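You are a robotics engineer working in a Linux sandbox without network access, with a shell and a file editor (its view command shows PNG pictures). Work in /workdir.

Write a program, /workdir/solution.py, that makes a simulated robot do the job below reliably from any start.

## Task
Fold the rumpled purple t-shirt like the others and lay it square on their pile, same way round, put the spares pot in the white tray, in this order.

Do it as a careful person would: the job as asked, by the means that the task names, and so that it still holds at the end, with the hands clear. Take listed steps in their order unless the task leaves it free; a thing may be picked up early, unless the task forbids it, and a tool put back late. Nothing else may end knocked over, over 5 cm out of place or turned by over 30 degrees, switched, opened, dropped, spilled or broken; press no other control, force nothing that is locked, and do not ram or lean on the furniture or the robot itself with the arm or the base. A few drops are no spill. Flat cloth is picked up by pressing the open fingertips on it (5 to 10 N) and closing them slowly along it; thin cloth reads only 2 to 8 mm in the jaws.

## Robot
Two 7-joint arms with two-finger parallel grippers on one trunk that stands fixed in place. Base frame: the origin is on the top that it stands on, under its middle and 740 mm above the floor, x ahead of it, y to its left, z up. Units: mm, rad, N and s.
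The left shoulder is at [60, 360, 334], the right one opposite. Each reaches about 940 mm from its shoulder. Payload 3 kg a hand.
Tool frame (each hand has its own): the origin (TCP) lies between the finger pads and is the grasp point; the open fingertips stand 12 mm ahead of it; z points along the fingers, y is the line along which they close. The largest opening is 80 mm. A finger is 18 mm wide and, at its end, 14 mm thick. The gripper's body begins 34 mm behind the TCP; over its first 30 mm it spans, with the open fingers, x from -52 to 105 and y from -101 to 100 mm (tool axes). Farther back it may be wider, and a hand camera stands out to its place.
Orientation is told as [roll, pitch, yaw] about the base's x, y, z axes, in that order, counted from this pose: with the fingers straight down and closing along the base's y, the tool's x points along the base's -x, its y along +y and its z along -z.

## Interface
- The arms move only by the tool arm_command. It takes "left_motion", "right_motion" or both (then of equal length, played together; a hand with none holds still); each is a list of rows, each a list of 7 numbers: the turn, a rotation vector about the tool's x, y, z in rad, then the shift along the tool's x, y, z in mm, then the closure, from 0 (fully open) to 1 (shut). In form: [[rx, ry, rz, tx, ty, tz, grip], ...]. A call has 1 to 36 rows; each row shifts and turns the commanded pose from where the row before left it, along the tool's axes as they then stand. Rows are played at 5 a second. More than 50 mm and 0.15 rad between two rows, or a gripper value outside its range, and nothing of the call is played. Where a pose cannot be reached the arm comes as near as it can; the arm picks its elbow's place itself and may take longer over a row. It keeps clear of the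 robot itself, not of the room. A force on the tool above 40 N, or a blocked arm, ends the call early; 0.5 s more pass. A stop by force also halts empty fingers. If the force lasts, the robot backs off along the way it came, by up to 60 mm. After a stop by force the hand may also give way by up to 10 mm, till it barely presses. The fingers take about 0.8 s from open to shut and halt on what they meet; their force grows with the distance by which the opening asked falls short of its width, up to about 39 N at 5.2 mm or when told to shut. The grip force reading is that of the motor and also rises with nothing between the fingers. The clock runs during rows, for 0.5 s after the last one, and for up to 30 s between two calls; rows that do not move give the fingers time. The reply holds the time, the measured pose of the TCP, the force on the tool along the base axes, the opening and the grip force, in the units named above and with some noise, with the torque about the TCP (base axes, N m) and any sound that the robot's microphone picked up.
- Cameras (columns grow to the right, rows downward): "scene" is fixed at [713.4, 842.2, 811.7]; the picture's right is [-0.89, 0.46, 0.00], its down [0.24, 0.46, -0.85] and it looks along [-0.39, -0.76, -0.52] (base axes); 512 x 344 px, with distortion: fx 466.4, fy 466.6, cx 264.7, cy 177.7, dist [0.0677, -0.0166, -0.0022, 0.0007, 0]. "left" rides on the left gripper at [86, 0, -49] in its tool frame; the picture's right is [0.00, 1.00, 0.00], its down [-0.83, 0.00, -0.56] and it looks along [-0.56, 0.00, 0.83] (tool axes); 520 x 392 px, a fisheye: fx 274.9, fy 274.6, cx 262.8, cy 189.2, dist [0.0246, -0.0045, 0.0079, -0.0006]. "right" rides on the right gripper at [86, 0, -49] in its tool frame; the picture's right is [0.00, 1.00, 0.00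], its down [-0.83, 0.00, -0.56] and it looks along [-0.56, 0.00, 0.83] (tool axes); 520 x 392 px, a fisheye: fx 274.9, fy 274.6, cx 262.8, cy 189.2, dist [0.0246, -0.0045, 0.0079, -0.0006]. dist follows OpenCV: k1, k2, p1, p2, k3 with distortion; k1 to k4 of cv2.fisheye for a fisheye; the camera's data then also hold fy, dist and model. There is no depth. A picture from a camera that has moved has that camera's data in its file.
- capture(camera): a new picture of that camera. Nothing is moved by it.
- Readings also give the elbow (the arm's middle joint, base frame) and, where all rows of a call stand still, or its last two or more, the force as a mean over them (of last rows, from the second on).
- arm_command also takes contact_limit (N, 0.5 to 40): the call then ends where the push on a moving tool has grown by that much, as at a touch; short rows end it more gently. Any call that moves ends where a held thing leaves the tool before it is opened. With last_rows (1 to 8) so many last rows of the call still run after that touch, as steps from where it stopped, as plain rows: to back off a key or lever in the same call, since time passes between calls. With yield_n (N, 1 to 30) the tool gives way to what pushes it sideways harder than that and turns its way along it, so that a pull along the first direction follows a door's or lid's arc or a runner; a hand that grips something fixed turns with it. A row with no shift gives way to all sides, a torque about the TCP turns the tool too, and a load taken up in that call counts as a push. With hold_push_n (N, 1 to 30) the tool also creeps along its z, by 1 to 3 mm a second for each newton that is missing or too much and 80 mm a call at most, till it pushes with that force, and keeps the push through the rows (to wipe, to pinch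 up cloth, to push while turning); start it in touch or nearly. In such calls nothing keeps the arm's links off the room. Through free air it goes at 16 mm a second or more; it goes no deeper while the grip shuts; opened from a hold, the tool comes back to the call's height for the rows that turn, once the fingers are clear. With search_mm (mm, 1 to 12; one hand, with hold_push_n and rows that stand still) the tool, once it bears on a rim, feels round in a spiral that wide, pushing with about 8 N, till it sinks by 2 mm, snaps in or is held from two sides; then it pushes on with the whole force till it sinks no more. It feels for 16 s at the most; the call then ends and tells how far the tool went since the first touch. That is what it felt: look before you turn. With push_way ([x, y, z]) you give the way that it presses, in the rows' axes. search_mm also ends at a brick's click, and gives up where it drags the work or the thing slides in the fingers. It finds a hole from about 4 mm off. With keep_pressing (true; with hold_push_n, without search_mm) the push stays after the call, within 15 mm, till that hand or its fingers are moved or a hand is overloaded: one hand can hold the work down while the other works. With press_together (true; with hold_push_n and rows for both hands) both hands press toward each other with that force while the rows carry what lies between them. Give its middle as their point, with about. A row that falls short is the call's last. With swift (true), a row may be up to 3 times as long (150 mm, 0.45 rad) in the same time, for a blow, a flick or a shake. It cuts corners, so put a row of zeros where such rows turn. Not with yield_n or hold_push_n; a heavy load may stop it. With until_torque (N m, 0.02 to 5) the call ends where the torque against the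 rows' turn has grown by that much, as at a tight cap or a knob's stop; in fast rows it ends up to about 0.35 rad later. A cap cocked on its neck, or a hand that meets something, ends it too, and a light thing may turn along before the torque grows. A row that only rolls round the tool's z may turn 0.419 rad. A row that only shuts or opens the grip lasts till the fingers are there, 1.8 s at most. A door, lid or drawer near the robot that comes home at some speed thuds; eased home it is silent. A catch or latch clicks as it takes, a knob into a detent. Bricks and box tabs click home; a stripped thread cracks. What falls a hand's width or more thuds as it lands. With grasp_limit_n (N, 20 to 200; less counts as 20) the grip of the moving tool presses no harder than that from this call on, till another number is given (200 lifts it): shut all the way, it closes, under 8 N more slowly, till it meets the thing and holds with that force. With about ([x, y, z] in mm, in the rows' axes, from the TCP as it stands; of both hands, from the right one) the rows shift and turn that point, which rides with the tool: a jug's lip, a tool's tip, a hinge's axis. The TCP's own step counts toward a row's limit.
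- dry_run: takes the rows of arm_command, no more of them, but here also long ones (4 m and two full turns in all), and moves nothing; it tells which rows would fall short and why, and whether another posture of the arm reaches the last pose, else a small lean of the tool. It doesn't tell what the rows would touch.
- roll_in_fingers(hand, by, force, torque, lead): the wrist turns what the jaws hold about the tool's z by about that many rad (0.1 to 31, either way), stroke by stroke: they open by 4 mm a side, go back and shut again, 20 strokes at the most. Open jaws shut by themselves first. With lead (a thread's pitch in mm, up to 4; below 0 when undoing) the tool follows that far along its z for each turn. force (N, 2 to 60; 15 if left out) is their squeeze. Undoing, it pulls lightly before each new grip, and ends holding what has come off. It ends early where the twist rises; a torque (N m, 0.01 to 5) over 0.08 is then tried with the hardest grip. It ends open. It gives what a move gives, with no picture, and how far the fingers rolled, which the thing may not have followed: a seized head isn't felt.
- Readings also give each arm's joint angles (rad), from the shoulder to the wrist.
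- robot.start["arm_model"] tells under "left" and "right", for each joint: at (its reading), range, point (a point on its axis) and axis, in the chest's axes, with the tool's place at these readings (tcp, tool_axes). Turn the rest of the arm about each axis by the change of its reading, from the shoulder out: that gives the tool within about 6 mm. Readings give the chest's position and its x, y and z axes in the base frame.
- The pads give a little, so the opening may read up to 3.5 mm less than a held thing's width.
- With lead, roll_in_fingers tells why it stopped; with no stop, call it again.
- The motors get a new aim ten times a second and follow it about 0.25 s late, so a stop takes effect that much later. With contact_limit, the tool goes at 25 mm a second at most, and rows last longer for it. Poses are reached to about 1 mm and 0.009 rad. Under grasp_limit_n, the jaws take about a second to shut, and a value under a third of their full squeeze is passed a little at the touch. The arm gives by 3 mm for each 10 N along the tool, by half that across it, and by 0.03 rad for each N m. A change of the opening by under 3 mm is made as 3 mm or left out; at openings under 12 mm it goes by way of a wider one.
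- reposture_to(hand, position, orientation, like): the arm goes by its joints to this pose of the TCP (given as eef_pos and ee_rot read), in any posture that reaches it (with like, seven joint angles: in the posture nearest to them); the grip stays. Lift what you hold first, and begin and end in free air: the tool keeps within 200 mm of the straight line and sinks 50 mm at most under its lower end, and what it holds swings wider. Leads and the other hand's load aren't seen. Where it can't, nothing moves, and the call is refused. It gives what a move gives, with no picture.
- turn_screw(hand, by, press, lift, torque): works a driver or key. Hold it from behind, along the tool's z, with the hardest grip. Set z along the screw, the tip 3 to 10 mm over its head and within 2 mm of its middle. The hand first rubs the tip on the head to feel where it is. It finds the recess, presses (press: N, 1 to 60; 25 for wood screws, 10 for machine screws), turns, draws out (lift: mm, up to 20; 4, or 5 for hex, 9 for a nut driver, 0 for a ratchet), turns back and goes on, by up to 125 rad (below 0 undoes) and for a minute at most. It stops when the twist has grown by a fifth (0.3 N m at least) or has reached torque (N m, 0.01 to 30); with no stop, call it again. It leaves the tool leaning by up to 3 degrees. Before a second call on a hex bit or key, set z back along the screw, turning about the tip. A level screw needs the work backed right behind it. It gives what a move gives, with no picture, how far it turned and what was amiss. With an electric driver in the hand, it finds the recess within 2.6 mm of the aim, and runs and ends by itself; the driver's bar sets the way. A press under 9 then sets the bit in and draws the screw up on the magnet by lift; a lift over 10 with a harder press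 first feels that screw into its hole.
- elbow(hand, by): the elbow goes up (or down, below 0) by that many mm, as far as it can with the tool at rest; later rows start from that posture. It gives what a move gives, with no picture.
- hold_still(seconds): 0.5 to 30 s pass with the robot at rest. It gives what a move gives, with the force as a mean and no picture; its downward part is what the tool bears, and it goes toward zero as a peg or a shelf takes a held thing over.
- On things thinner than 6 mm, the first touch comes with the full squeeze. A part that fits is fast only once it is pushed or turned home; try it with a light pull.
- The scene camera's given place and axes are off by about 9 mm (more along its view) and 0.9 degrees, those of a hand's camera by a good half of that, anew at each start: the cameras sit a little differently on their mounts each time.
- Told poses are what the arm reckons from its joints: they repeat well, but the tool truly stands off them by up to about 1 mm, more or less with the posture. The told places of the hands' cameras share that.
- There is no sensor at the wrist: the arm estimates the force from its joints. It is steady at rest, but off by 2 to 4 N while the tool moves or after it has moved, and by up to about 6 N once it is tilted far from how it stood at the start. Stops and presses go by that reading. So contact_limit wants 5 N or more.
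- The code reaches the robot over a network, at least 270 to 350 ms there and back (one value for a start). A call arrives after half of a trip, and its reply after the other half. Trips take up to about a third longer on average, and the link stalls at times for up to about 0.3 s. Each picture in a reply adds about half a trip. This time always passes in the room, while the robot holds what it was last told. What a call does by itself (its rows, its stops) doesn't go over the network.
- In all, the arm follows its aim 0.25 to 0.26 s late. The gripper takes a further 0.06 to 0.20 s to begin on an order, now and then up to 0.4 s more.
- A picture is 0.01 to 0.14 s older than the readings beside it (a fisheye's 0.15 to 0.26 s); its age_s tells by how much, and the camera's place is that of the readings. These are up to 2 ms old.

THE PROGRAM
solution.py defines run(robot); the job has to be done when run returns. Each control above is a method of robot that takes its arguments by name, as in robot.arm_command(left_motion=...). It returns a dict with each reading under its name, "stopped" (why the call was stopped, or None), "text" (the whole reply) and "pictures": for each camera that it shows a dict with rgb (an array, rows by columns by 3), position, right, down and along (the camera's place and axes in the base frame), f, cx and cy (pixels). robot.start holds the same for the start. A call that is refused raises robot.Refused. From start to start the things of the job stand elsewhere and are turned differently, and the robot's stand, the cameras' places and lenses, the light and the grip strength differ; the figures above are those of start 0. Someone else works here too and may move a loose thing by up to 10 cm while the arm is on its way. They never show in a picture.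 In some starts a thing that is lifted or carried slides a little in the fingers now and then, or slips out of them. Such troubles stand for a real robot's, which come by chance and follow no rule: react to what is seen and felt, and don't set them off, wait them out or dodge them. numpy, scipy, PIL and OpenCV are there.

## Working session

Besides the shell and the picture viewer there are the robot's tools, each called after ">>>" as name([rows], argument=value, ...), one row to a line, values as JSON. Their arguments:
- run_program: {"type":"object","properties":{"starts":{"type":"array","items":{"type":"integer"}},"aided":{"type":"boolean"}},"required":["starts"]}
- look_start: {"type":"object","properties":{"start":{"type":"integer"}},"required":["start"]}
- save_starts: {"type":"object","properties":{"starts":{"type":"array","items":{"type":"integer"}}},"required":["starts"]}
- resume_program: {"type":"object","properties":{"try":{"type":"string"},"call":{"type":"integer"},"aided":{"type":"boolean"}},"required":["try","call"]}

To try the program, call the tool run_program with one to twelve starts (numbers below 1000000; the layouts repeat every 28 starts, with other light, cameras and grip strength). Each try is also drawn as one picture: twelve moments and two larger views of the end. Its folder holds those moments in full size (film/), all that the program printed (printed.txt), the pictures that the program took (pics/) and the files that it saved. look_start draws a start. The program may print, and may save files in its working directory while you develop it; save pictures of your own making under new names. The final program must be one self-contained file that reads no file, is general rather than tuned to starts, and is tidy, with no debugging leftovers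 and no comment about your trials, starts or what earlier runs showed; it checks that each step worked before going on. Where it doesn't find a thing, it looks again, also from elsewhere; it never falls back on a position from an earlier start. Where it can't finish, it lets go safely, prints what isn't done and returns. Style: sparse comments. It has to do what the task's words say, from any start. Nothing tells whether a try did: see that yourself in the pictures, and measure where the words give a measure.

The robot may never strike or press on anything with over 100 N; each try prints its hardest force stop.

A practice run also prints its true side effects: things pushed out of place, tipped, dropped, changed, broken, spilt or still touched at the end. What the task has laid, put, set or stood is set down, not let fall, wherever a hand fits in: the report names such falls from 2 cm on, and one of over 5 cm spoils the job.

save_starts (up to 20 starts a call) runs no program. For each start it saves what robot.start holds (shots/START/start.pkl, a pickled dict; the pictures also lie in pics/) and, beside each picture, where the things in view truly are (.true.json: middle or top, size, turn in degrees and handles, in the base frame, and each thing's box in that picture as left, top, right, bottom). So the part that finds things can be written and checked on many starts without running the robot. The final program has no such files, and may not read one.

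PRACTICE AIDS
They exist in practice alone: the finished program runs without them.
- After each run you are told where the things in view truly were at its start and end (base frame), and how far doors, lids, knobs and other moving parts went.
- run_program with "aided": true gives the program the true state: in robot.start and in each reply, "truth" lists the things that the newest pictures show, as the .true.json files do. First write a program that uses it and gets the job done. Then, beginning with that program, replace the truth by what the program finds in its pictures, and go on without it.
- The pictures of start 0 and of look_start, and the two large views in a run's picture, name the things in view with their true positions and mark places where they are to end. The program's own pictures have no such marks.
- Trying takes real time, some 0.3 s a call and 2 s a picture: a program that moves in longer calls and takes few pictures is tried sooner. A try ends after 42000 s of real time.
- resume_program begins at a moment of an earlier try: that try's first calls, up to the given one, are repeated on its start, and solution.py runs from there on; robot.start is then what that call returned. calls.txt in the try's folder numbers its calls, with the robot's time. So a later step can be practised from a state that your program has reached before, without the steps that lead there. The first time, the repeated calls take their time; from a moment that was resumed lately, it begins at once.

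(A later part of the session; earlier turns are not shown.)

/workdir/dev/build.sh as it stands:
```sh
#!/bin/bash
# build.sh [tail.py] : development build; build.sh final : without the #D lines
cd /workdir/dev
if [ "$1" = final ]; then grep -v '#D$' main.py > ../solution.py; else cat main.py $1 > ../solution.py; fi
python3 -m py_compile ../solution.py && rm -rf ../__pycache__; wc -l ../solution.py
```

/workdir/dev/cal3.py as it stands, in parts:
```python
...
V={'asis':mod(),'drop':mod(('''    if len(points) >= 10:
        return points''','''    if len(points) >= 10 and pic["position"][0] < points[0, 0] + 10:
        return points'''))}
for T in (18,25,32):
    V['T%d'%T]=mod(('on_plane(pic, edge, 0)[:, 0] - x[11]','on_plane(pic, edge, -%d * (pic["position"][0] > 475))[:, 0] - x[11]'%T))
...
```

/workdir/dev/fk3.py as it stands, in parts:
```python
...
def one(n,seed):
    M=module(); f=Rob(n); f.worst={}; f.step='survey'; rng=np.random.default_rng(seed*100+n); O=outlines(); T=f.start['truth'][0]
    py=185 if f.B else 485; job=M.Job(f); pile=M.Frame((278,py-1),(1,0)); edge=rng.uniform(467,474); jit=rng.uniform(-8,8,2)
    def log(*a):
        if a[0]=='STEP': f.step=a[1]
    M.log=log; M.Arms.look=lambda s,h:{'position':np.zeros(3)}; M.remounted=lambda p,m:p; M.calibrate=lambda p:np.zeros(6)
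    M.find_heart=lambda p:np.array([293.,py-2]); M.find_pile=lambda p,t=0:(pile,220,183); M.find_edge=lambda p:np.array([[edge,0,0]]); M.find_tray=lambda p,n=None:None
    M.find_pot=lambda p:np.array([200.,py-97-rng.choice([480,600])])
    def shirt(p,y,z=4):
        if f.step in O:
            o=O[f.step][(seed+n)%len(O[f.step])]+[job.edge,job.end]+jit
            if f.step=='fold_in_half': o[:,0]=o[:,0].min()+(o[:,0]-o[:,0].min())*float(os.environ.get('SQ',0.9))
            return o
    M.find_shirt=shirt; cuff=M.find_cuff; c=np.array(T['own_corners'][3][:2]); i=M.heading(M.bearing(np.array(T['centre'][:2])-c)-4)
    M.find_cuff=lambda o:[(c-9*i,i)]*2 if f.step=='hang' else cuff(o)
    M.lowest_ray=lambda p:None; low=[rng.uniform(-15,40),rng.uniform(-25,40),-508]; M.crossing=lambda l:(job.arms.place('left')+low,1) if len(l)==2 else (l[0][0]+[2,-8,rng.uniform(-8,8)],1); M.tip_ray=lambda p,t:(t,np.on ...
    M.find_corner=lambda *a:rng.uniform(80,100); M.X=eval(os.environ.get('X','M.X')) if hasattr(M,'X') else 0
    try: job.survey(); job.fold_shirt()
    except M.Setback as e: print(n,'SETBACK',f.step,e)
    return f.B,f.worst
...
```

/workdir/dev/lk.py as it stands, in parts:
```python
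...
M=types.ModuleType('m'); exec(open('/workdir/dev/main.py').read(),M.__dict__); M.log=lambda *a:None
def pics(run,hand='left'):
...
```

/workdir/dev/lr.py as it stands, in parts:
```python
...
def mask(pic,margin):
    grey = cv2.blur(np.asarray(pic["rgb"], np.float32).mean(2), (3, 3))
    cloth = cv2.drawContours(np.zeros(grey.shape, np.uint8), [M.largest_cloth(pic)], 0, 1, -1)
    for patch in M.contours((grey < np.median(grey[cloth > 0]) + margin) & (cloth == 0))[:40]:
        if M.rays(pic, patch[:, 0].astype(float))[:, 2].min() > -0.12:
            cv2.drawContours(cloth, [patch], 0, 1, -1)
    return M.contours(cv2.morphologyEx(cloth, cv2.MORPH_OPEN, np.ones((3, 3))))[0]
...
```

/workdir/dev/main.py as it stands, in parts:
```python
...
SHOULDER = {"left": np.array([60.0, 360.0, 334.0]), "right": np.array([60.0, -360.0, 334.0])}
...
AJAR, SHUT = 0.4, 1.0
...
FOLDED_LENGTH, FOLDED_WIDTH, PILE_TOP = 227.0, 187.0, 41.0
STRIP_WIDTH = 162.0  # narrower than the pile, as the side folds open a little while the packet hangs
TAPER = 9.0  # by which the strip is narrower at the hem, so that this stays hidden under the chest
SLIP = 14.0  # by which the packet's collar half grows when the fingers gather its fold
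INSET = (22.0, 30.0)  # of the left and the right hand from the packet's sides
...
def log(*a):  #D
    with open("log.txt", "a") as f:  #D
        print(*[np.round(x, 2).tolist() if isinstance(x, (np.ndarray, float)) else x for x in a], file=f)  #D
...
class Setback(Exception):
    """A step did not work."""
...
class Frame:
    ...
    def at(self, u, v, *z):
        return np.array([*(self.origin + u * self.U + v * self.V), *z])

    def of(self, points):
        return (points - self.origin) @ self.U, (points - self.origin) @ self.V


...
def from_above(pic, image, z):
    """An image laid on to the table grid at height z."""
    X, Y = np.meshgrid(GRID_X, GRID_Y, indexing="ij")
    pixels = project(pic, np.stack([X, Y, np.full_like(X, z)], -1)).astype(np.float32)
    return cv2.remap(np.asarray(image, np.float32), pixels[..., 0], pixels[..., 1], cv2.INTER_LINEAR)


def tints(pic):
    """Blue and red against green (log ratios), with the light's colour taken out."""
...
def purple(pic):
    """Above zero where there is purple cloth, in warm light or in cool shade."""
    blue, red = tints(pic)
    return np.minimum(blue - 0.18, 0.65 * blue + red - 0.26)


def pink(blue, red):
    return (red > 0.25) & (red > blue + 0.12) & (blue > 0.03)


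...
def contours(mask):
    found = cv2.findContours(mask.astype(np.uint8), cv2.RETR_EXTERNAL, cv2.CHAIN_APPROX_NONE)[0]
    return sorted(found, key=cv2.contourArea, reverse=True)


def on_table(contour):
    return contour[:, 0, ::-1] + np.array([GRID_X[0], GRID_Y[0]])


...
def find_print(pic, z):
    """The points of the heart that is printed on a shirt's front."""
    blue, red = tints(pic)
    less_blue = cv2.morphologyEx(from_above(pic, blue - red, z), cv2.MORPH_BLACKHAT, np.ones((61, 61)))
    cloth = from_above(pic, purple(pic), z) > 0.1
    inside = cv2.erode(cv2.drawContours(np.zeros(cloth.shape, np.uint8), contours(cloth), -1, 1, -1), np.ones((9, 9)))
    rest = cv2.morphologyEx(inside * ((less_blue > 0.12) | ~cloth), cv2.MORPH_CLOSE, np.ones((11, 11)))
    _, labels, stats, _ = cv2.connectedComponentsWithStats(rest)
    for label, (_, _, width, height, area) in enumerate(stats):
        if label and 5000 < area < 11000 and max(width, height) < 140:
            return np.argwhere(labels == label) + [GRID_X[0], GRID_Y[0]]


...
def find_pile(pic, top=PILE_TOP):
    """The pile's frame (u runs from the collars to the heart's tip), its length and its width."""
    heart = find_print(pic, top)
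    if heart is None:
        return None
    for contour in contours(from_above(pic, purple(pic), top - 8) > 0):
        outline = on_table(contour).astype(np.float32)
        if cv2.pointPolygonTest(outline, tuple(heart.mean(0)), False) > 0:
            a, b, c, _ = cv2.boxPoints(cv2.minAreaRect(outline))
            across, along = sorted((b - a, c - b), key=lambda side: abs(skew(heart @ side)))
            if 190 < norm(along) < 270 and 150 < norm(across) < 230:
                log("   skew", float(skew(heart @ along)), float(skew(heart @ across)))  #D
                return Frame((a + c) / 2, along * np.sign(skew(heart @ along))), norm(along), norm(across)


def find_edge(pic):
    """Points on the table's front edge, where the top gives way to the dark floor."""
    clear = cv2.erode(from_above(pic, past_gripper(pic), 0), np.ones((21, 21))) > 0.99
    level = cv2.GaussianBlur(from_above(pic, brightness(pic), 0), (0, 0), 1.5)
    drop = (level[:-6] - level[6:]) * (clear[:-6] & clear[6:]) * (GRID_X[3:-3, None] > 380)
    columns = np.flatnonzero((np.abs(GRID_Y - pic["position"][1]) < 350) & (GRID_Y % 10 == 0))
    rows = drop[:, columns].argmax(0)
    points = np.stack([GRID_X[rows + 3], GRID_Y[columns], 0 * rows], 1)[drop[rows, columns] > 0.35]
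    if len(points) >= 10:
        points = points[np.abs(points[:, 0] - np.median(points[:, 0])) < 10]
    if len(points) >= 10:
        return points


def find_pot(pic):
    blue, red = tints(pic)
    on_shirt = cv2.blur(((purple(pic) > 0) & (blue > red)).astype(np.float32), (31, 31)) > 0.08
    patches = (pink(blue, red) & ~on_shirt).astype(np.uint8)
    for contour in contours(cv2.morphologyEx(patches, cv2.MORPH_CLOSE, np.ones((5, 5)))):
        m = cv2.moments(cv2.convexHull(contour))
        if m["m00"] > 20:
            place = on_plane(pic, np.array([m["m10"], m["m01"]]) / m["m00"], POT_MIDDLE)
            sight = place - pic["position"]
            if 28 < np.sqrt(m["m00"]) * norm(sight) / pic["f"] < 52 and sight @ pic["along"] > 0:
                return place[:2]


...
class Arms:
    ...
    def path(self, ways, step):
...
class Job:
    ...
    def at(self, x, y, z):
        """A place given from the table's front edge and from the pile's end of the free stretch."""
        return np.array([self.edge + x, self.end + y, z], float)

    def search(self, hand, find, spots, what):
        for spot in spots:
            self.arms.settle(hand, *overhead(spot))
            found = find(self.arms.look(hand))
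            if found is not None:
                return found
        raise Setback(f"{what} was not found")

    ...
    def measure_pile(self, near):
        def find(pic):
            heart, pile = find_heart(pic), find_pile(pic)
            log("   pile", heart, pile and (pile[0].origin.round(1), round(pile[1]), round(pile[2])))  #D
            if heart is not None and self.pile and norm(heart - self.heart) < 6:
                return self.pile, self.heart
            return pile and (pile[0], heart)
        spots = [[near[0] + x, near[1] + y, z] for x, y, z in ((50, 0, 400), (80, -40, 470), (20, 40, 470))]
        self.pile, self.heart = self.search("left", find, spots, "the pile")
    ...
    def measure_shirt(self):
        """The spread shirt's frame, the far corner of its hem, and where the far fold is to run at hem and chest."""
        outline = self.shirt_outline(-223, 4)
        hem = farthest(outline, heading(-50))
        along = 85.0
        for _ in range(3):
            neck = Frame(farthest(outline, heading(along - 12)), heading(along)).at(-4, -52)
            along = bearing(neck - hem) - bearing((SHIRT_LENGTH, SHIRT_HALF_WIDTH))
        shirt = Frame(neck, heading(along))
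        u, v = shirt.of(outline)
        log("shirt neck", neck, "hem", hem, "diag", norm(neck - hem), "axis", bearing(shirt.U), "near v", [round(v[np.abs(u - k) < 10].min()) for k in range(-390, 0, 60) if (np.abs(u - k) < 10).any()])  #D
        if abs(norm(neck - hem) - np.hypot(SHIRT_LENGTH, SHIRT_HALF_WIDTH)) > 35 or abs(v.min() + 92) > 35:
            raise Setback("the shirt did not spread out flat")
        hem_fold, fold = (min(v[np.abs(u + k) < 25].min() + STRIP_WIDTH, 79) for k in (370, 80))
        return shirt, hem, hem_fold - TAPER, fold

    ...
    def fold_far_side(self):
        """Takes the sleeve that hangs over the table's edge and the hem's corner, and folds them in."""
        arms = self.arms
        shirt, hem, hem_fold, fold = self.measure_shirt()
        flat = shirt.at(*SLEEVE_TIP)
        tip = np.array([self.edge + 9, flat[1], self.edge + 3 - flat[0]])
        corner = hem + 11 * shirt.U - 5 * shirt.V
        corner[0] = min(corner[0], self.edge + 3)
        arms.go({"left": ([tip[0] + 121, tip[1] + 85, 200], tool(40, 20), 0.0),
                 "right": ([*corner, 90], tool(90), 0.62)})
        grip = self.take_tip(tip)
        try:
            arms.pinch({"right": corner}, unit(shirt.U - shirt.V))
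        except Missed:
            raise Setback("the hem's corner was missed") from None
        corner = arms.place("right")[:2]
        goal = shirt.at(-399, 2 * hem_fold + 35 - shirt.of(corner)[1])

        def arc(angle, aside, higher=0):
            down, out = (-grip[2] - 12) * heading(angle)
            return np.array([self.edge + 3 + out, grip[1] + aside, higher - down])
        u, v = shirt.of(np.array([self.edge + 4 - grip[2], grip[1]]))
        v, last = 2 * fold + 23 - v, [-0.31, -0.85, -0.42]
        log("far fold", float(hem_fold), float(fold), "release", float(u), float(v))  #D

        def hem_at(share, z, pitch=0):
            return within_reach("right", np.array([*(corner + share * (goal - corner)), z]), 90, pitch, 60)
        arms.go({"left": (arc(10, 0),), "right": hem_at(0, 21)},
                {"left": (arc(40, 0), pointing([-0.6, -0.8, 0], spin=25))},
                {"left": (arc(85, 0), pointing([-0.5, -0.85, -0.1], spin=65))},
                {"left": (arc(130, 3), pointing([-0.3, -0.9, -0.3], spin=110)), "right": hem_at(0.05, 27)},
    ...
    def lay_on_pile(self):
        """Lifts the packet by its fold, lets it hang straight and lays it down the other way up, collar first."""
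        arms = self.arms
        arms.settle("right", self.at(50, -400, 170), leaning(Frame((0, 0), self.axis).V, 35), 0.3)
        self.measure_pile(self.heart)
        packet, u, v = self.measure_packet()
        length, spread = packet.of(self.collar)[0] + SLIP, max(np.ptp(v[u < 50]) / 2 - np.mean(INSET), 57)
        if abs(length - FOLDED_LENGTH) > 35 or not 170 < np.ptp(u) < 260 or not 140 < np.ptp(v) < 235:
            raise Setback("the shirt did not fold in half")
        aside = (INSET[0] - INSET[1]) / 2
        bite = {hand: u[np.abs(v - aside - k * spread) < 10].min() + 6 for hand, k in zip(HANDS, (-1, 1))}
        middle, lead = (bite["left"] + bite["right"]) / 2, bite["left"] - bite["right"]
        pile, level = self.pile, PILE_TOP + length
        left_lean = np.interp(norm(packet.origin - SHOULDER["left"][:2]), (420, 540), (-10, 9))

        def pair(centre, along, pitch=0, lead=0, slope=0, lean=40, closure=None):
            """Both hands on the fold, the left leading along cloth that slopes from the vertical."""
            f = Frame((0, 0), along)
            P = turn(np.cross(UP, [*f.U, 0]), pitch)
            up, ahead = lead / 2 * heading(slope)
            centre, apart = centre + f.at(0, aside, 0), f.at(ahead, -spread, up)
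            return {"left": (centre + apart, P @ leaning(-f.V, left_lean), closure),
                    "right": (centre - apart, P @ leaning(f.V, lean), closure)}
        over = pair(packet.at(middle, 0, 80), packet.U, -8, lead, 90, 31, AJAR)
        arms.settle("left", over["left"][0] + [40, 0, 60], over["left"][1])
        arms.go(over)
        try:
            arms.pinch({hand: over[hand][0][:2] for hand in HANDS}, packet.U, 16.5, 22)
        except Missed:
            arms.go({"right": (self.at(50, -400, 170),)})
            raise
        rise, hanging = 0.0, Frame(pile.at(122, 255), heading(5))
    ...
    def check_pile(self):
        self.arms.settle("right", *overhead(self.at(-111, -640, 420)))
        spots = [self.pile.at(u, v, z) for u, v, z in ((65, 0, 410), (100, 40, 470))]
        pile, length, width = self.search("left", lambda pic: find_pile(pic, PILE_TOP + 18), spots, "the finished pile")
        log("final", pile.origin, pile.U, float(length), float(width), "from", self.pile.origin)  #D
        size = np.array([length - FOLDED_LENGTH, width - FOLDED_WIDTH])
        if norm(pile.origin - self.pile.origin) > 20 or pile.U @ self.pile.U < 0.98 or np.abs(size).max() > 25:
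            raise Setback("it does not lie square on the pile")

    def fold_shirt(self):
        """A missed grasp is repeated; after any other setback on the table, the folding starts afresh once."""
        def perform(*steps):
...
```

```bash
cd /workdir/runs; python3 - <<'P'
import glob,re,numpy as np
for run in ('057','058','068'):
  A=[]
  for d in sorted(glob.glob('/workdir/runs/%s_start*'%run)):
    t=open(d+'/log.txt').read()
    if '\nstrip' not in t: continue
    nv=eval(re.search(r"near v (.*)",t)[1]); ff=re.search(r"far fold (\S+) (\S+) release (\S+) (\S+)",t); s=eval(re.search(r"\nstrip.* sides (.*)",t)[1]); nk=re.search(r"shirt neck (\[.*?\]) hem (\[.*?\]).* axis (\S+)",t)
    w=[b-a for a,b in s]; A.append(nv[:7]+[float(ff[1]),float(ff[2])]+w[:6]+[eval(nk[1])[0],float(nk[3])])
    if run=='068': print(d[-3:],nv,ff.groups(),w,nk.groups())
  print(run,np.mean(A,0).round(0).tolist()); print('   ',np.std(A,0).round(0).tolist())
P
grep -A14 '^STEP lay_on_pile' 068_start105/log.txt | tail -3 | cut -c1-250;  sed -n '/^packet/,/^hang lead/p' 068_start105/log.txt 068_start97/log.txt 068_start102/log.txt | cut -c1-250
```

```text
057 [-88.0, -90.0, -87.0, -82.0, -76.0, -84.0, -85.0, 63.0, 76.0, 158.0, 164.0, 164.0, 161.0, 156.0, 167.0, 369.0, 84.0]
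    [9.0, 7.0, 6.0, 6.0, 6.0, 6.0, 7.0, 8.0, 5.0, 7.0, 6.0, 4.0, 5.0, 3.0, 4.0, 8.0, 1.0]
058 [-83.0, -89.0, -88.0, -83.0, -76.0, -84.0, -85.0, 64.0, 76.0, 151.0, 161.0, 162.0, 158.0, 150.0, 169.0, 372.0, 84.0]
    [7.0, 6.0, 5.0, 4.0, 6.0, 6.0, 7.0, 5.0, 6.0, 7.0, 5.0, 4.0, 5.0, 5.0, 8.0, 9.0, 1.0]
100 [-77, -89, -87, -82, -78, -89, -90] ('65.89', '71.62', '-105.66', '-72.74') [139, 156, 159, 156, 150, 177, 160] ('[384.87, 372.64]', '[483.0, -66.0]', '83.8')
101 [-84, -93, -92, -85, -82, -95, -99] ('60.69', '63.5', '-101.61', '-90.79') [141, 152, 152, 150, 145, 184, 159] ('[394.93, 356.88]', '[482.0, -81.0]', '82.44')
102 [-97, -95, -89, -82, -80, -88, -88] ('56.0', '73.25', '-103.74', '-66.95') [154, 159, 158, 155, 153, 174, 160] ('[378.85, 365.45]', '[486.0, -67.0]', '85.11')
103 [-70, -80, -80, -77, -73, -84, -90] ('70.0', '74.77', '-103.1', '-71.02') [143, 154, 154, 154, 150, 170, 168] ('[383.03, 58.33]', '[457.0, -377.0]', '80.83')
104 [-81, -86, -86, -82, -73, -83, -82] ('67.43', '78.85', '-108.42', '-56.83') [162, 168, 168, 164, 155, 164, 164] ('[374.86, 361.24]', '[475.0, -71.0]', '84.23')
105 [-85, -87, -85, -82, -76, -90, -93] ('65.49', '69.69', '-103.67', '-79.68') [151, 155, 153, 152, 147, 179, 161] ('[388.94, 371.09]', '[474.0, -66.0]', '82.2')
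106 [-75, -79, -78, -76, -71, -84, -86] ('70.0', '75.25', '-103.67', '-69.62') [151, 157, 154, 155, 151, 167, 165] ('[377.98, 58.76]', '[457.0, -377.0]', '81.47')
107 [-87, -89, -87, -83, -79, -89, -92] ('63.78', '71.66', '-106.07', '-73.52') [146, 153, 151, 153, 147, 177, 156] ('[382.88, 374.77]', '[479.0, -60.0]', '83.66')
t96 [-86, -86, -86, -83, -79, -92, -95] ('67.03', '67.32', '-105.34', '-80.41') [146, 149, 149, 149, 148, 169, 164] ('[388.99, 364.86]', '[468.0, -76.0]', '81.35')
t97 [-94, -94, -91, -88, -77, -89, -92] ('59.2', '69.83', '-114.96', '-72.12') [165, 159, 155, 152, 144, 171] ('[382.88, 348.91]', '[473.0, -64.0]', '83.5')
t98 [-101, -100, -93, -88, -81, -87, -88] ('51.6', '74.49', '-105.76', '-61.53') [153, 157, 157, 158, 155, 173, 161] ('[385.85, 69.91]', '[490.0, -367.0]', '84.6')
t99 [-90, -94, -89, -83, -83, -94, -94] ('59.06', '67.16', '-103.12', '-77.49') [146, 154, 155, 154, 151, 176, 166] ('[389.91, 366.58]', '[482.0, -83.0]', '82.77')
068 [-86.0, -89.0, -87.0, -83.0, -78.0, -89.0, -91.0, 63.0, 71.0, 150.0, 156.0, 155.0, 154.0, 150.0, 173.0, 384.0, 83.0]
    [9.0, 6.0, 4.0, 3.0, 4.0, 4.0, 4.0, 6.0, 4.0, 8.0, 5.0, 5.0, 4.0, 3.0, 5.0, 5.0, 1.0]
  l n=6 t=211.1 [296.1, 169.5, 82.4] off [1.68, 1.1, 2.4] w 47.9 F [1.0, 2.1, 0.6] q [0.6, -0.0, 0.1, 2.9, -0.0, 0.5, 0.6]
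  r n=6 t=211.1 [407.9, 158.2, 79.7] off [-0.07, 0.0, -0.3] w 47.5 F [-3.2, -0.9, 1.4] q [-0.0, 1.1, 1.0, 1.7, -0.5, 1.0, -2.0]
  l n=12 t=212.6 [294.1, 168.3, 25.5] off [-2.13, -22.02, 9.0] w 47.9 F [0.1, 0.3, 0.4] q [0.6, 0.2, 0.1, 2.8, -0.1, 0.3, 0.7]
packet [354.59, 155.8] length 231.43 extent -0.0 213.28 sides [(-79, 79), (-80, 79), (-86, 80), (-91, 83), (-88, 82), (-83, 82)]
  l settle t=207.1 [334.8, 168.7, 139.9] q [0.6, -0.1, 0.0, 2.8, -0.0, 0.7, 0.6] dev 0.04 None
  l n=6 t=211.1 [296.1, 169.5, 82.4] off [1.68, 1.1, 2.4] w 47.9 F [1.0, 2.1, 0.6] q [0.6, -0.0, 0.1, 2.9, -0.0, 0.5, 0.6]
  r n=6 t=211.1 [407.9, 158.2, 79.7] off [-0.07, 0.0, -0.3] w 47.5 F [-3.2, -0.9, 1.4] q [-0.0, 1.1, 1.0, 1.7, -0.5, 1.0, -2.0]
  l n=12 t=212.6 [294.1, 168.3, 25.5] off [-2.13, -22.02, 9.0] w 47.9 F [0.1, 0.3, 0.4] q [0.6, 0.2, 0.1, 2.8, -0.1, 0.3, 0.7]
  r n=12 t=212.6 [407.8, 158.3, 22.0] off [-1.98, -21.82, 5.5] w 47.5 F [-1.4, -0.3, 3.2] q [0.0, 1.2, 1.0, 1.7, -0.5, 1.0, -2.0]
   TEXT out of reach ['left hand out of reach, approached as far as the arm can: row 3 (row 3: the arm would meet the other arm; short by 4.0 mm and 0.0 rad)']
  l n=9 t=213.8 [294.5, 168.2, 24.5] off [-1.73, -22.12, 8.0] w 47.9 F [0.8, 0.0, -0.2] q [0.6, 0.2, 0.1, 2.8, -0.1, 0.3, 0.7]
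  r n=9 t=213.8 [408.1, 158.9, 19.7] off [-1.68, -21.22, 3.2] w 47.6 F [-2.9, -1.7, 7.1] q [0.0, 1.2, 1.0, 1.7, -0.5, 1.0, -2.0]
   TEXT out of reach ['left hand out of reach, approached as far as the arm can: row 1 (row 1: the arm would meet the other arm; short by 5.0 mm and 0.0 rad)']
  l n=8 t=216.6 [297.5, 189.0, 19.9] off [1.27, -1.32, 3.4] w 7.3 F [1.5, -2.4, 7.6] q [0.6, 0.2, 0.0, 2.9, -0.1, 0.3, 0.7]
  r n=8 t=216.6 [410.8, 179.8, 20.8] off [1.02, -0.32, 4.3] w 7.0 F [-4.0, -5.5, 13.1] q [0.1, 1.3, 1.0, 1.6, -0.6, 1.0, -2.0]
  l n=9 t=220.0 [374.5, 257.7, 279.4] off [0.61, -0.39, 0.97] w 6.9 F [1.9, 0.0, -0.5] q [0.3, -0.5, -0.0, 2.7, 0.1, 1.2, -0.4]
  r n=9 t=220.0 [465.9, 192.1, 277.0] off [-1.37, -0.6, -1.43] w 6.7 F [-2.7, -1.6, 0.4] q [0.0, 1.0, 1.2, 1.3, -0.2, 1.4, -1.4]
  l n=11 t=223.0 [406.0, 293.0, 307.7] off [0.73, -0.51, 0.27] w 6.7 F [0.2, 0.3, -0.7] q [0.3, -0.4, -0.1, 2.6, -0.2, 1.3, -1.2]
  r n=11 t=223.0 [413.7, 179.5, 305.9] off [-1.51, -0.44, -1.53] w 6.7 F [3.1, -0.2, -0.6] q [-0.3, 0.6, 1.3, 2.1, 0.0, 0.5, -0.8]
   look left []
hang lead 0.82 rise 6.59 corner 71.82 short 16.18 spread 57
packet [352.5, 135.61] length 228.74 extent 0.0 211.66 sides [(-77, 78), (-78, 78), (-77, 77), (-91, 81), (-87, 83), (-68, 85)]
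  l settle t=193.5 [332.7, 150.0, 139.8] q [0.6, -0.1, 0.1, 2.8, -0.0, 0.7, 0.6] dev 0.07 None
  l n=5 t=197.6 [298.0, 150.1, 87.2] off [5.5, 0.67, 7.2] w 47.9 F [0.7, 0.6, 1.7] q [0.6, 0.0, 0.1, 2.8, -0.0, 0.5, 0.7]
  r n=5 t=197.6 [406.4, 139.4, 80.1] off [0.37, 0.27, 0.1] w 47.2 F [0.3, -0.7, -1.6] q [-0.1, 1.1, 1.1, 1.8, -0.5, 1.0, -2.0]
   TEXT out of reach ['left hand out of reach, approached as far as the arm can: row 5 (row 5: the arm would meet the other arm; short by 8.0 mm and 0.0 rad)']
  l n=13 t=201.0 [295.1, 169.3, 20.1] off [0.64, -2.04, 3.6] w 7.0 F [0.7, -2.1, 8.0] q [0.7, 0.2, 0.0, 2.8, -0.1, 0.3, 0.7]
  r n=13 t=201.0 [410.2, 161.0, 22.4] off [2.21, -0.04, 5.9] w 6.6 F [-1.2, -4.5, 14.8] q [0.0, 1.3, 1.0, 1.7, -0.6, 1.0, -2.0]
  l n=9 t=204.4 [371.5, 256.1, 275.9] off [0.33, -1.42, 0.16] w 6.6 F [0.6, -0.4, 1.2] q [0.3, -0.5, -0.0, 2.7, 0.1, 1.2, -0.4]
  r n=9 t=204.4 [464.8, 191.6, 275.9] off [0.25, -0.53, 0.16] w 6.6 F [-1.0, 0.1, -1.7] q [0.0, 1.0, 1.2, 1.3, -0.2, 1.4, -1.4]
  l n=11 t=207.4 [404.4, 291.3, 305.1] off [1.79, -1.72, 0.36] w 6.3 F [-0.3, -1.2, -0.3] q [0.4, -0.4, -0.1, 2.6, -0.2, 1.3, -1.2]
  r n=11 t=207.4 [412.9, 179.0, 304.3] off [0.35, -0.45, -0.44] w 6.3 F [0.8, 1.3, -0.6] q [-0.3, 0.6, 1.3, 2.1, 0.1, 0.5, -0.8]
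   look left []
hang lead 0.14 rise 7.77 corner 69.47 short 18.53 spread 57
packet [366.77, 144.57] length 232.87 extent -0.1 217.87 sides [(-81, 81), (-81, 78), (-82, 78), (-98, 78), (-84, 79), (-85, 79)]
  l settle t=201.2 [345.5, 151.0, 139.7] q [0.6, -0.1, 0.1, 2.7, -0.0, 0.7, 0.6] dev 0.07 None
  l n=6 t=205.4 [307.5, 151.9, 82.6] off [1.69, 0.97, 2.6] w 47.9 F [-1.6, 0.6, 2.6] q [0.6, 0.0, 0.1, 2.8, 0.0, 0.5, 0.7]
  r n=6 t=205.4 [420.0, 156.2, 80.1] off [0.15, 0.27, 0.1] w 47.3 F [0.8, -3.0, 0.7] q [-0.1, 1.3, 1.2, 1.6, -0.7, 1.2, -2.0]
  l n=12 t=208.6 [306.7, 172.0, 23.7] off [0.73, -0.93, 7.2] w 7.9 F [1.3, 0.1, 1.2] q [0.7, 0.2, -0.0, 2.8, -0.0, 0.3, 0.7]
  r n=12 t=208.6 [421.8, 178.1, 21.3] off [1.79, 0.17, 4.8] w 7.3 F [-1.2, -5.2, 12.5] q [0.1, 1.4, 1.1, 1.5, -0.7, 1.1, -2.0]
  l n=9 t=211.2 [369.6, 256.8, 285.3] off [-0.46, -0.42, 5.43] w 7.4 F [-1.6, 1.8, 0.4] q [0.4, -0.5, -0.1, 2.7, 0.1, 1.2, -0.4]
  r n=9 t=211.2 [463.5, 192.0, 279.8] off [0.06, 0.17, -0.07] w 6.8 F [-0.5, -1.0, -0.6] q [0.0, 1.1, 1.3, 1.3, -0.3, 1.4, -1.4]
  l n=11 t=214.2 [401.9, 291.9, 309.5] off [0.39, -0.83, 0.63] w 7.3 F [-0.9, 0.8, -0.6] q [0.5, -0.5, -0.2, 2.6, -0.2, 1.3, -1.1]
  r n=11 t=214.2 [411.7, 179.3, 308.4] off [0.26, 0.13, -0.47] w 6.7 F [-0.3, -0.2, 0.4] q [-0.4, 0.7, 1.4, 2.1, -0.1, 0.5, -0.7]
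   look left []
hang lead -5.82 rise 4.81 corner 75.38 short 12.62 spread 57
```

```bash
cd /workdir/dev; python3 lk.py 068_start97:take_sleeve:0 068_start97:fold_far_side:0 068_start97:fold_in_half:0 068_start101:take_sleeve:0 068_start101:fold_far_side:0 068_start101:fold_in_half:0; grep -n "STEP\|look" ../runs/068_start97/log.txt | head -50 | tr '\n' ' '
```

```text
3:   look left [] 4:   look right [] 7:   look left [] 8:   look right [] 11:   look left [] 12:   look right [] 15:   look left [] 16:   look right [] 20:   look left [] 25:STEP hang 29:   look left [] 32:   look left [] 38:STEP take_hem 40:   look right [] 43:   look right [] 46:STEP lay_diagonal 52:STEP take_sleeve 54:   look left [] 59:STEP spread 71:STEP fold_far_side 74:   look left [] 79:   look left [] 81:   look left [] 83:   look left [] 95:STEP fold_in_half 97:   look left [] 112:STEP lay_on_pile 117:   look left [] 121:   look left [] 133:   look left [] 141:STEP check_pile 146:   look left [] 151:   look right [] 154:   look right [] 156:   look right [] 158:STEP pot [122.64, -233.69] [312.0, -200.0] 112.81 -155.77 161:   look right [] 164:   look right [] 169:   look right [] 177:   look right [] 180:   look right [] 182:   look right [] 184:   look right [] 186:STEP pot [312.08, -202.91] [314.0, -198.0] -2.03 -4.87 
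```

View /tmp/m.png

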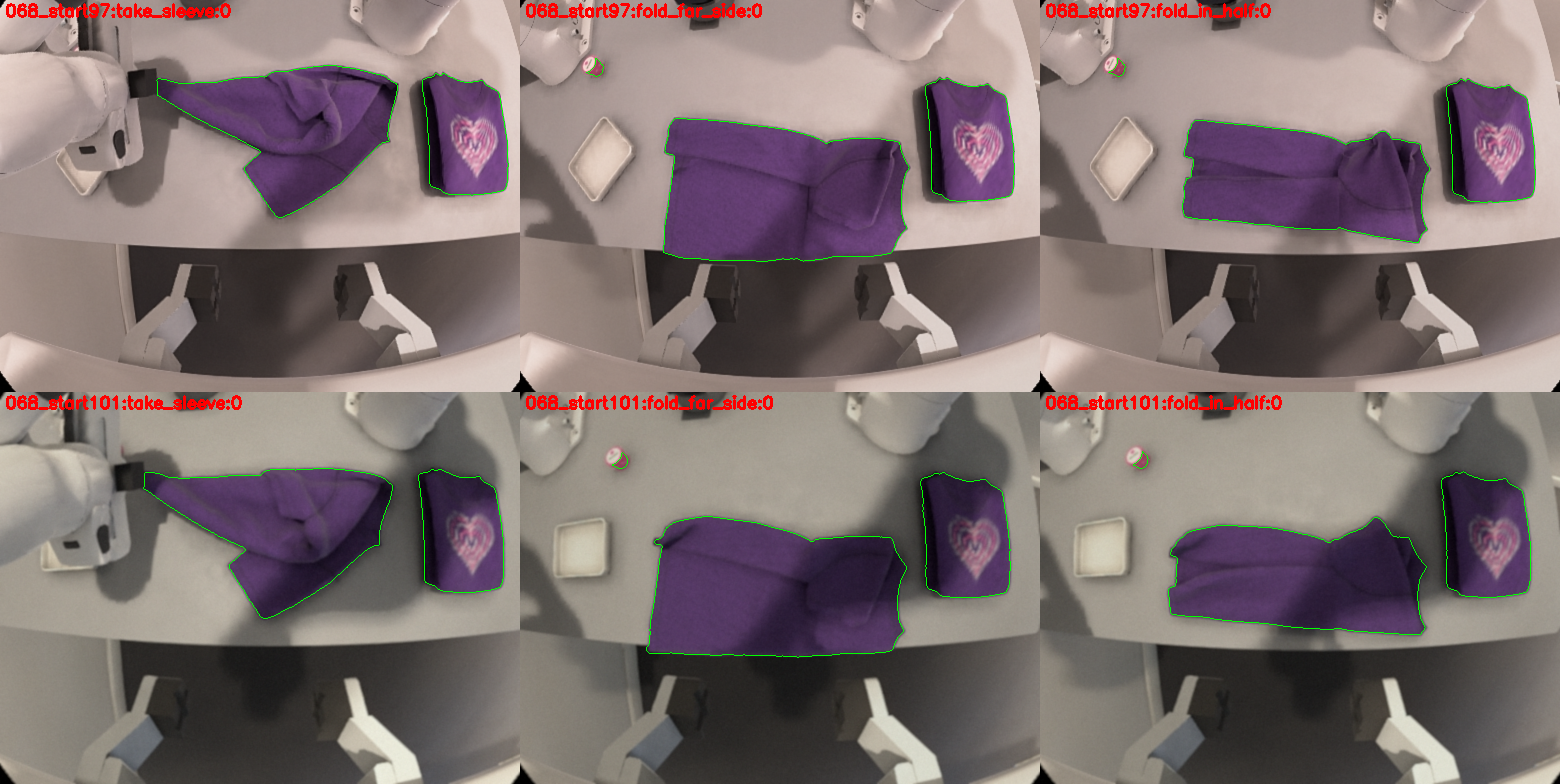

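```bash
cd /workdir/runs; python3 - <<'P'
import glob,re,numpy as np
R=[]
for d in sorted(glob.glob('/workdir/runs/05[5678]_start*')+glob.glob('/workdir/runs/068_start*')):
    t=open(d+'/log.txt').read()
    if '\nstrip' not in t: continue
    h,m,top=map(float,re.search(r"\nstrip.* hem (\S+) (\S+) top (\S+)",t).groups()); dg=float(re.search(r"diag (\S+)",t)[1])
    s=t[t.index('STEP spread'):t.index('STEP fold_far')]; F=re.findall(r"  ([lr]) n=\d+ t=\S+ (\[.*?\]) off (\[.*?\]) w (\S+) F (\[.*?\])",s)
    R.append((round(top-h),round(dg),d[-11:],F[0][4],F[1][4],F[0][3],F[1][3], len(re.findall('meet',t))))
for r in sorted(R): print(*r)
P
```

```text
396 423 068_start97 [-0.2, -1.0, 0.2] [-0.5, 0.1, 0.5] 3.1 2.4 1
408 432 055_start60 [-0.4, -2.7, -1.5] [0.1, 2.8, 0.1] 3.1 2.7 0
411 430 057_start83 [-1.5, -2.6, -0.9] [0.1, 0.7, 0.4] 3.8 2.6 0
411 437 055_start77 [0.1, -0.2, -2.3] [2.2, 4.1, 0.2] 3.2 2.7 0
411 443 68_start106 [-4.0, -1.2, -1.0] [2.3, 5.2, 2.0] 3.2 2.6 0
412 441 055_start59 [1.2, -2.0, 1.8] [-2.2, 1.8, 0.0] 2.9 2.7 0
412 443 055_start61 [-3.1, -1.7, -2.7] [1.6, 1.7, 0.8] 3.6 2.5 0
412 443 057_start74 [-0.8, 0.1, -0.6] [1.3, 1.6, 1.1] 3.4 2.7 0
412 443 058_start92 [1.3, -1.7, 0.6] [-1.0, 1.0, 2.0] 2.8 2.4 0
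412 445 68_start105 [0.3, -2.3, -1.6] [0.4, 0.6, 2.0] 3.0 2.5 2
412 446 68_start101 [-0.5, -0.8, -0.3] [0.7, 4.0, 2.0] 2.8 2.4 1
413 438 057_start80 [0.5, -1.6, -1.9] [-0.3, 3.3, 2.8] 3.2 2.6 0
413 442 056_start63 [2.1, -2.7, -0.8] [2.1, -0.7, -1.3] 3.0 2.8 0
414 450 058_start84 [0.3, -1.6, -0.8] [-1.0, -0.6, -0.8] 2.9 2.9 0
415 438 058_start86 [0.6, -4.2, -3.5] [-0.4, 1.3, 2.3] 3.2 2.5 0
415 443 056_start71 [-1.1, -1.4, 0.0] [1.7, 2.2, 1.9] 3.1 2.5 0
415 444 68_start104 [0.4, -1.4, 0.2] [0.2, 0.5, 0.2] 4.0 2.6 1
416 441 056_start67 [0.1, -3.6, 0.0] [-2.1, 0.2, 1.8] 2.9 2.5 0
416 441 058_start95 [-0.1, -1.7, -2.2] [-0.4, 2.4, -0.4] 3.7 2.6 0
416 442 058_start88 [1.5, -1.4, -0.8] [0.3, 2.4, -1.0] 3.5 2.2 0
417 423 056_start72 [-3.8, 0.5, -0.7] [0.4, 1.1, 0.8] 3.1 2.1 0
417 442 68_start103 [2.8, -4.4, -0.7] [1.6, 3.1, 0.7] 3.3 2.4 0
417 443 057_start62 [-0.9, 1.2, -0.6] [-1.9, -1.5, 2.1] 3.4 2.7 0
417 446 057_start79 [-1.4, -0.9, 0.0] [-1.4, 2.4, 1.8] 3.2 2.6 0
418 436 055_start58 [0.3, -2.2, 0.9] [-0.3, 0.4, 0.4] 2.7 2.2 0
418 442 055_start67 [0.1, -4.6, 1.0] [-1.1, 1.3, 0.8] 2.9 2.5 1
418 444 058_start85 [0.0, -1.8, -1.5] [-0.4, 0.6, 1.4] 3.4 2.6 0
418 445 68_start107 [0.5, 0.0, -0.6] [-1.5, 1.6, -0.3] 2.9 2.6 0
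418 447 058_start94 [2.3, -1.2, -0.5] [0.0, 1.9, -1.0] 2.9 2.5 0
419 451 056_start73 [0.2, -2.8, -0.1] [1.3, 1.0, 0.8] 3.5 2.6 0
420 433 057_start82 [-0.5, -0.2, -3.8] [-0.4, 0.6, 2.1] 3.1 2.0 0
420 448 055_start78 [-0.1, -1.0, 0.8] [0.3, 2.2, 1.1] 2.7 2.3 0
420 450 057_start67 [0.9, -3.7, 0.1] [-0.9, 0.8, 1.5] 2.9 2.3 0
421 446 68_start102 [-0.5, -1.3, -1.0] [0.0, 2.4, 1.0] 3.0 2.5 0
421 448 055_start68 [-0.8, -0.2, -4.3] [0.2, 2.8, 2.4] 3.0 2.5 0
421 448 057_start78 [-1.3, -0.7, -1.5] [-0.2, 2.2, 1.3] 2.7 2.3 0
422 448 056_start68 [-0.1, 0.6, -4.2] [0.6, 2.9, 1.9] 3.1 2.6 0
422 450 058_start89 [1.5, -3.2, 0.0] [-2.7, 2.1, 0.6] 3.2 2.8 0
423 444 055_start62 [-1.7, 0.2, -0.8] [-0.6, -2.0, 3.2] 3.1 2.4 0
423 448 057_start81 [0.9, -2.4, -0.7] [-0.5, 0.3, 1.0] 2.9 3.0 0
423 449 68_start100 [-2.5, -2.1, 0.1] [1.2, 0.3, 1.8] 3.1 2.4 0
423 454 057_start70 [1.4, -1.0, -0.7] [3.6, 0.4, -0.1] 3.0 2.4 0
423 457 055_start70 [0.6, -0.9, -2.1] [1.0, 4.2, 0.9] 3.0 2.4 0
424 448 057_start72 [-3.0, -1.2, 0.4] [-0.3, 1.8, -0.8] 2.9 2.5 0
424 449 057_start76 [-0.8, -0.1, -3.0] [-2.1, 0.9, 1.2] 3.4 2.6 8
424 449 068_start98 [0.6, -0.9, 0.6] [-0.5, 1.7, -0.4] 3.1 2.7 0
425 443 058_start91 [-1.5, -0.1, -0.2] [-1.0, 1.4, -1.1] 3.5 2.3 0
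425 447 056_start62 [-1.0, 0.8, -1.7] [-1.3, -1.7, 1.3] 3.4 2.4 0
426 460 056_start70 [-1.5, -0.5, -1.6] [0.4, 1.6, -1.0] 3.0 2.4 0
429 454 055_start69 [2.0, -2.7, -2.0] [1.2, 0.7, 3.0] 2.9 2.5 0
431 448 068_start96 [0.4, -0.8, -0.3] [1.3, 0.9, 1.1] 2.8 2.5 0
431 460 058_start90 [0.9, -4.4, -1.5] [1.8, 1.4, 3.1] 2.9 2.6 0
439 459 068_start99 [-0.1, -2.7, -1.0] [0.6, 2.5, 3.6] 2.6 2.6 0
```

```bash
cd /workdir/dev; python3 - <<'P'
s=open('main.py').read()
def rep(a,b):
    global s
    assert s.count(a)==1,(s.count(a),a); s=s.replace(a,b)
rep('''    if len(points) >= 10:
        return points
''','''    if len(points) >= 10 and pic["position"][0] < points[0, 0] + 10:
        return points
''')
rep('''    """Points on the table's front edge, where the top gives way to the dark floor."""''','''    """Points where the table's top gives way to the dark floor, unless its front face shows in between."""''')
rep('''        corner[0] = min(corner[0], self.edge + 3)''','''        corner[0] = min(corner[0], self.edge - 2)''')
rep('''STRIP_WIDTH = 162.0''','''STRIP_WIDTH = 165.0''')
rep('''TAPER = 9.0''','''TAPER = 12.0''')
rep('''        hem_fold, fold = (min(v[np.abs(u + k) < 25].min() + STRIP_WIDTH, 79) for k in (370, 80))
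        return shirt, hem, hem_fold - TAPER, fold''','''        hem_fold, fold = (min(v[np.abs(u + k) < 25].min() + STRIP_WIDTH, 83) for k in (370, 80))
        return shirt, hem, hem_fold - TAPER, max(fold, 73)''')
rep('''2 * fold + 23 - v''','''2 * fold + 25 - v''')
rep('''        left_lean = np.interp(norm(packet.origin - SHOULDER["left"][:2]), (420, 540), (-10, 9))
''','''        reach = norm(packet.origin - SHOULDER["left"][:2])
        left_lean, right_lean = (np.interp(reach, (420, 540), leans) for leans in ((-10, 9), (36, 31)))
''')
rep('''lead, 90, 31, AJAR)''','''lead, 90, right_lean, AJAR)''')
rep('''np.mean(INSET), 57)''','''np.mean(INSET), 58)''')
open('main.py','w').write(s)
P
python3 - <<'P'
import sys; sys.path.insert(0,'/workdir/dev')
from lk import *
for k in (0,1):
    p=pics('068_start101')('check_pile',k); h=M.find_print(p,59); print(h is not None and (h.mean(0),len(h)))
p=pics('068_start101')('check_pile',0); z=59
blue,red=M.tints(p); lb=cv2.morphologyEx(M.from_above(p,blue-red,z),cv2.MORPH_BLACKHAT,np.ones((61,61))); cl=M.from_above(p,M.purple(p),z)
sl=(slice(190,500),slice(1200,1490))
im=np.hstack([M.from_above(p,p['rgb'][:,:,::-1],z)[sl]*1.6,np.dstack([(lb[sl]>0.12)*255]*3),np.dstack([(cl[sl]>0.1)*255]*3),np.dstack([(cl[sl]>0.0)*255]*3)])
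cv2.imwrite('/tmp/m.png',np.clip(im,0,255).astype(np.uint8))
P
```

```text
False
False
```

View /tmp/m.png

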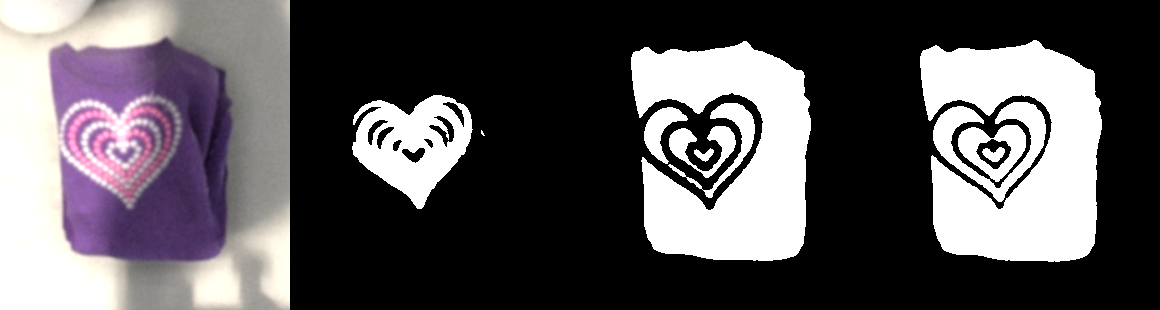

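```bash
cd /workdir/dev; python3 - <<'P'
s=open('main.py').read()
def rep(a,b):
    global s
    assert s.count(a)==1,(s.count(a),a); s=s.replace(a,b)
rep('''    inside = cv2.erode(cv2.drawContours(np.zeros(cloth.shape, np.uint8), contours(cloth), -1, 1, -1), np.ones((9, 9)))
''','''    hulls = [cv2.convexHull(contour) for contour in contours(cloth)[:1] + contours(cloth)[1:3]]
    inside = cv2.erode(cv2.drawContours(np.zeros(cloth.shape, np.uint8), hulls, -1, 1, -1), np.ones((9, 9)))
''') if 0 else None
rep('''    inside = cv2.erode(cv2.drawContours(np.zeros(cloth.shape, np.uint8), contours(cloth), -1, 1, -1), np.ones((9, 9)))
    rest = cv2.morphologyEx(inside * ((less_blue > 0.12) | ~cloth), cv2.MORPH_CLOSE, np.ones((11, 11)))
    _, labels, stats, _ = cv2.connectedComponentsWithStats(rest)
''','''    inside = cv2.drawContours(np.zeros(cloth.shape, np.uint8), contours(closed(cloth, 15)), -1, 1, -1)
    rest = cv2.erode(inside, np.ones((9, 9))) * ((less_blue > 0.12) | ~cloth)
    _, labels, stats, _ = cv2.connectedComponentsWithStats(closed(rest, 11))
''')
rep('''def on_table(contour):''','''def closed(mask, gap):
    return cv2.morphologyEx(mask.astype(np.uint8), cv2.MORPH_CLOSE, np.ones((gap, gap)))


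def on_table(contour):''')
rep('''    patches = (pink(blue, red) & ~on_shirt).astype(np.uint8)
    for contour in contours(cv2.morphologyEx(patches, cv2.MORPH_CLOSE, np.ones((5, 5)))):
''','''    for contour in contours(closed(pink(blue, red) & ~on_shirt, 5)):
''')
rep('''        outline = on_table(contour).astype(np.float32)
        if cv2.pointPolygonTest''','''        outline = on_table(cv2.convexHull(contour)).astype(np.float32)
        if cv2.pointPolygonTest''')
rep('''        spots = [self.pile.at(u, v, z) for u, v, z in ((65, 0, 410), (100, 40, 470))]
        pile, length, width = self.search("left", lambda pic: find_pile(pic, PILE_TOP + 18), spots, "the finished pile")
''','''
        def find(pic):
            pile = find_pile(pic, PILE_TOP + 18)
            return pile and (*pile, find_print(pic, PILE_TOP + 18).mean(0))
        spots = [self.pile.at(u, v, z) for u, v, z in ((65, 0, 410), (100, 40, 470))]
        pile, length, width, heart = self.search("left", find, spots, "the finished pile")
''')
rep('''float(length), float(width), "from", self.pile.origin)  #D''','''float(length), float(width), "from", self.pile.origin, "heart", float(pile.of(heart)[1]))  #D''')
rep('''            raise Setback("it does not lie square on the pile")
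''','''            raise Setback("it does not lie square on the pile")
        if abs(pile.of(heart)[1]) > 25:
            raise Setback("its collar is not in the middle")
''')
open('main.py','w').write(s)
P
cat > fp3.py <<'P'
import glob,sys,os,re,numpy as np,cv2,types
from lk import *
O=types.ModuleType('o'); exec(open('/workdir/dev/main_068.py').read(),O.__dict__); O.log=M.log
def one(d):
    run=os.path.basename(d); t=open(d+'/log.txt').read()
    if 'survey edge' not in t: return []
    get=pics(run); out=[]
    for step,k,z in [(None,i,41) for i in range(5)]+[('lay_on_pile',0,41),('check_pile',0,59),('check_pile',1,59)]:
        try: p=get(step,k)
        except Exception: continue
        H=[m.find_print(p,z) for m in (O,M)]; P=[m.find_pile(p,z) for m in (O,M)]; T=[m.find_pot(p) for m in (O,M)]
        f=lambda h,q,o:[None if h is None else h.mean(0).round().tolist(),q and (q[0].origin.round().tolist(),round(q[1]),round(q[2])),None if o is None else o.round().tolist()]
        a,b=[f(*x) for x in zip(H,P,T)]
        if a!=b: out.append('%s %s %d %s | %s'%(run,step,k,a,b))
    return out
if __name__=='__main__':
    from multiprocessing import Pool
    for o in Pool(2).imap(one,sorted(glob.glob('/workdir/runs/0[56]8_start*'))):
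        if o: print('\n'.join(o))
P
python3 fp3.py; sed -i 's/M.find_pile=lambda p,t=0:(pile,220,183);/M.find_pile=lambda p,t=0:(pile,220,183); M.find_print=lambda p,z:np.array([[293.,py-2]]);/' fk3.py; python3 fk3.py 0 3 13 17 4 7; ./build.sh
```

```text
068_start101 check_pile 0 [None, None, None] | [[273.0, 464.0], ([281.0, 483.0], 227, 182), None]
068_start101 check_pile 1 [None, None, [143.0, -143.0]] | [[272.0, 464.0], ([281.0, 484.0], 227, 182), [143.0, -143.0]]
A survey r:back=-26(s3 c1) r:side=18(s0 c1)
A lay_diagonal l:back=9(s3 c17)
A take_sleeve arms:B-J2=57(s17 c21)
A fold_far_side l:pile:cam=-1(s3 c37)
A fold_in_half l:table:cam=4(s0 c45) arms:box-J=27(s0 c46)
A lay_on_pile arms:B-J2=29(s17 c59)
B hang arms:B-S1=49(s4 c10)
B lay_diagonal arms:box-B=40(s7 c18)
B take_sleeve arms:h0-B=24(s7 c19)
B spread arms:B-B=59(s7 c22)
B fold_far_side l:pile:cam=-1(s7 c37)
B fold_in_half arms:W-B=30(s4 c46)
B lay_on_pile arms:B-B=33(s7 c60)
1097 ../solution.py
```

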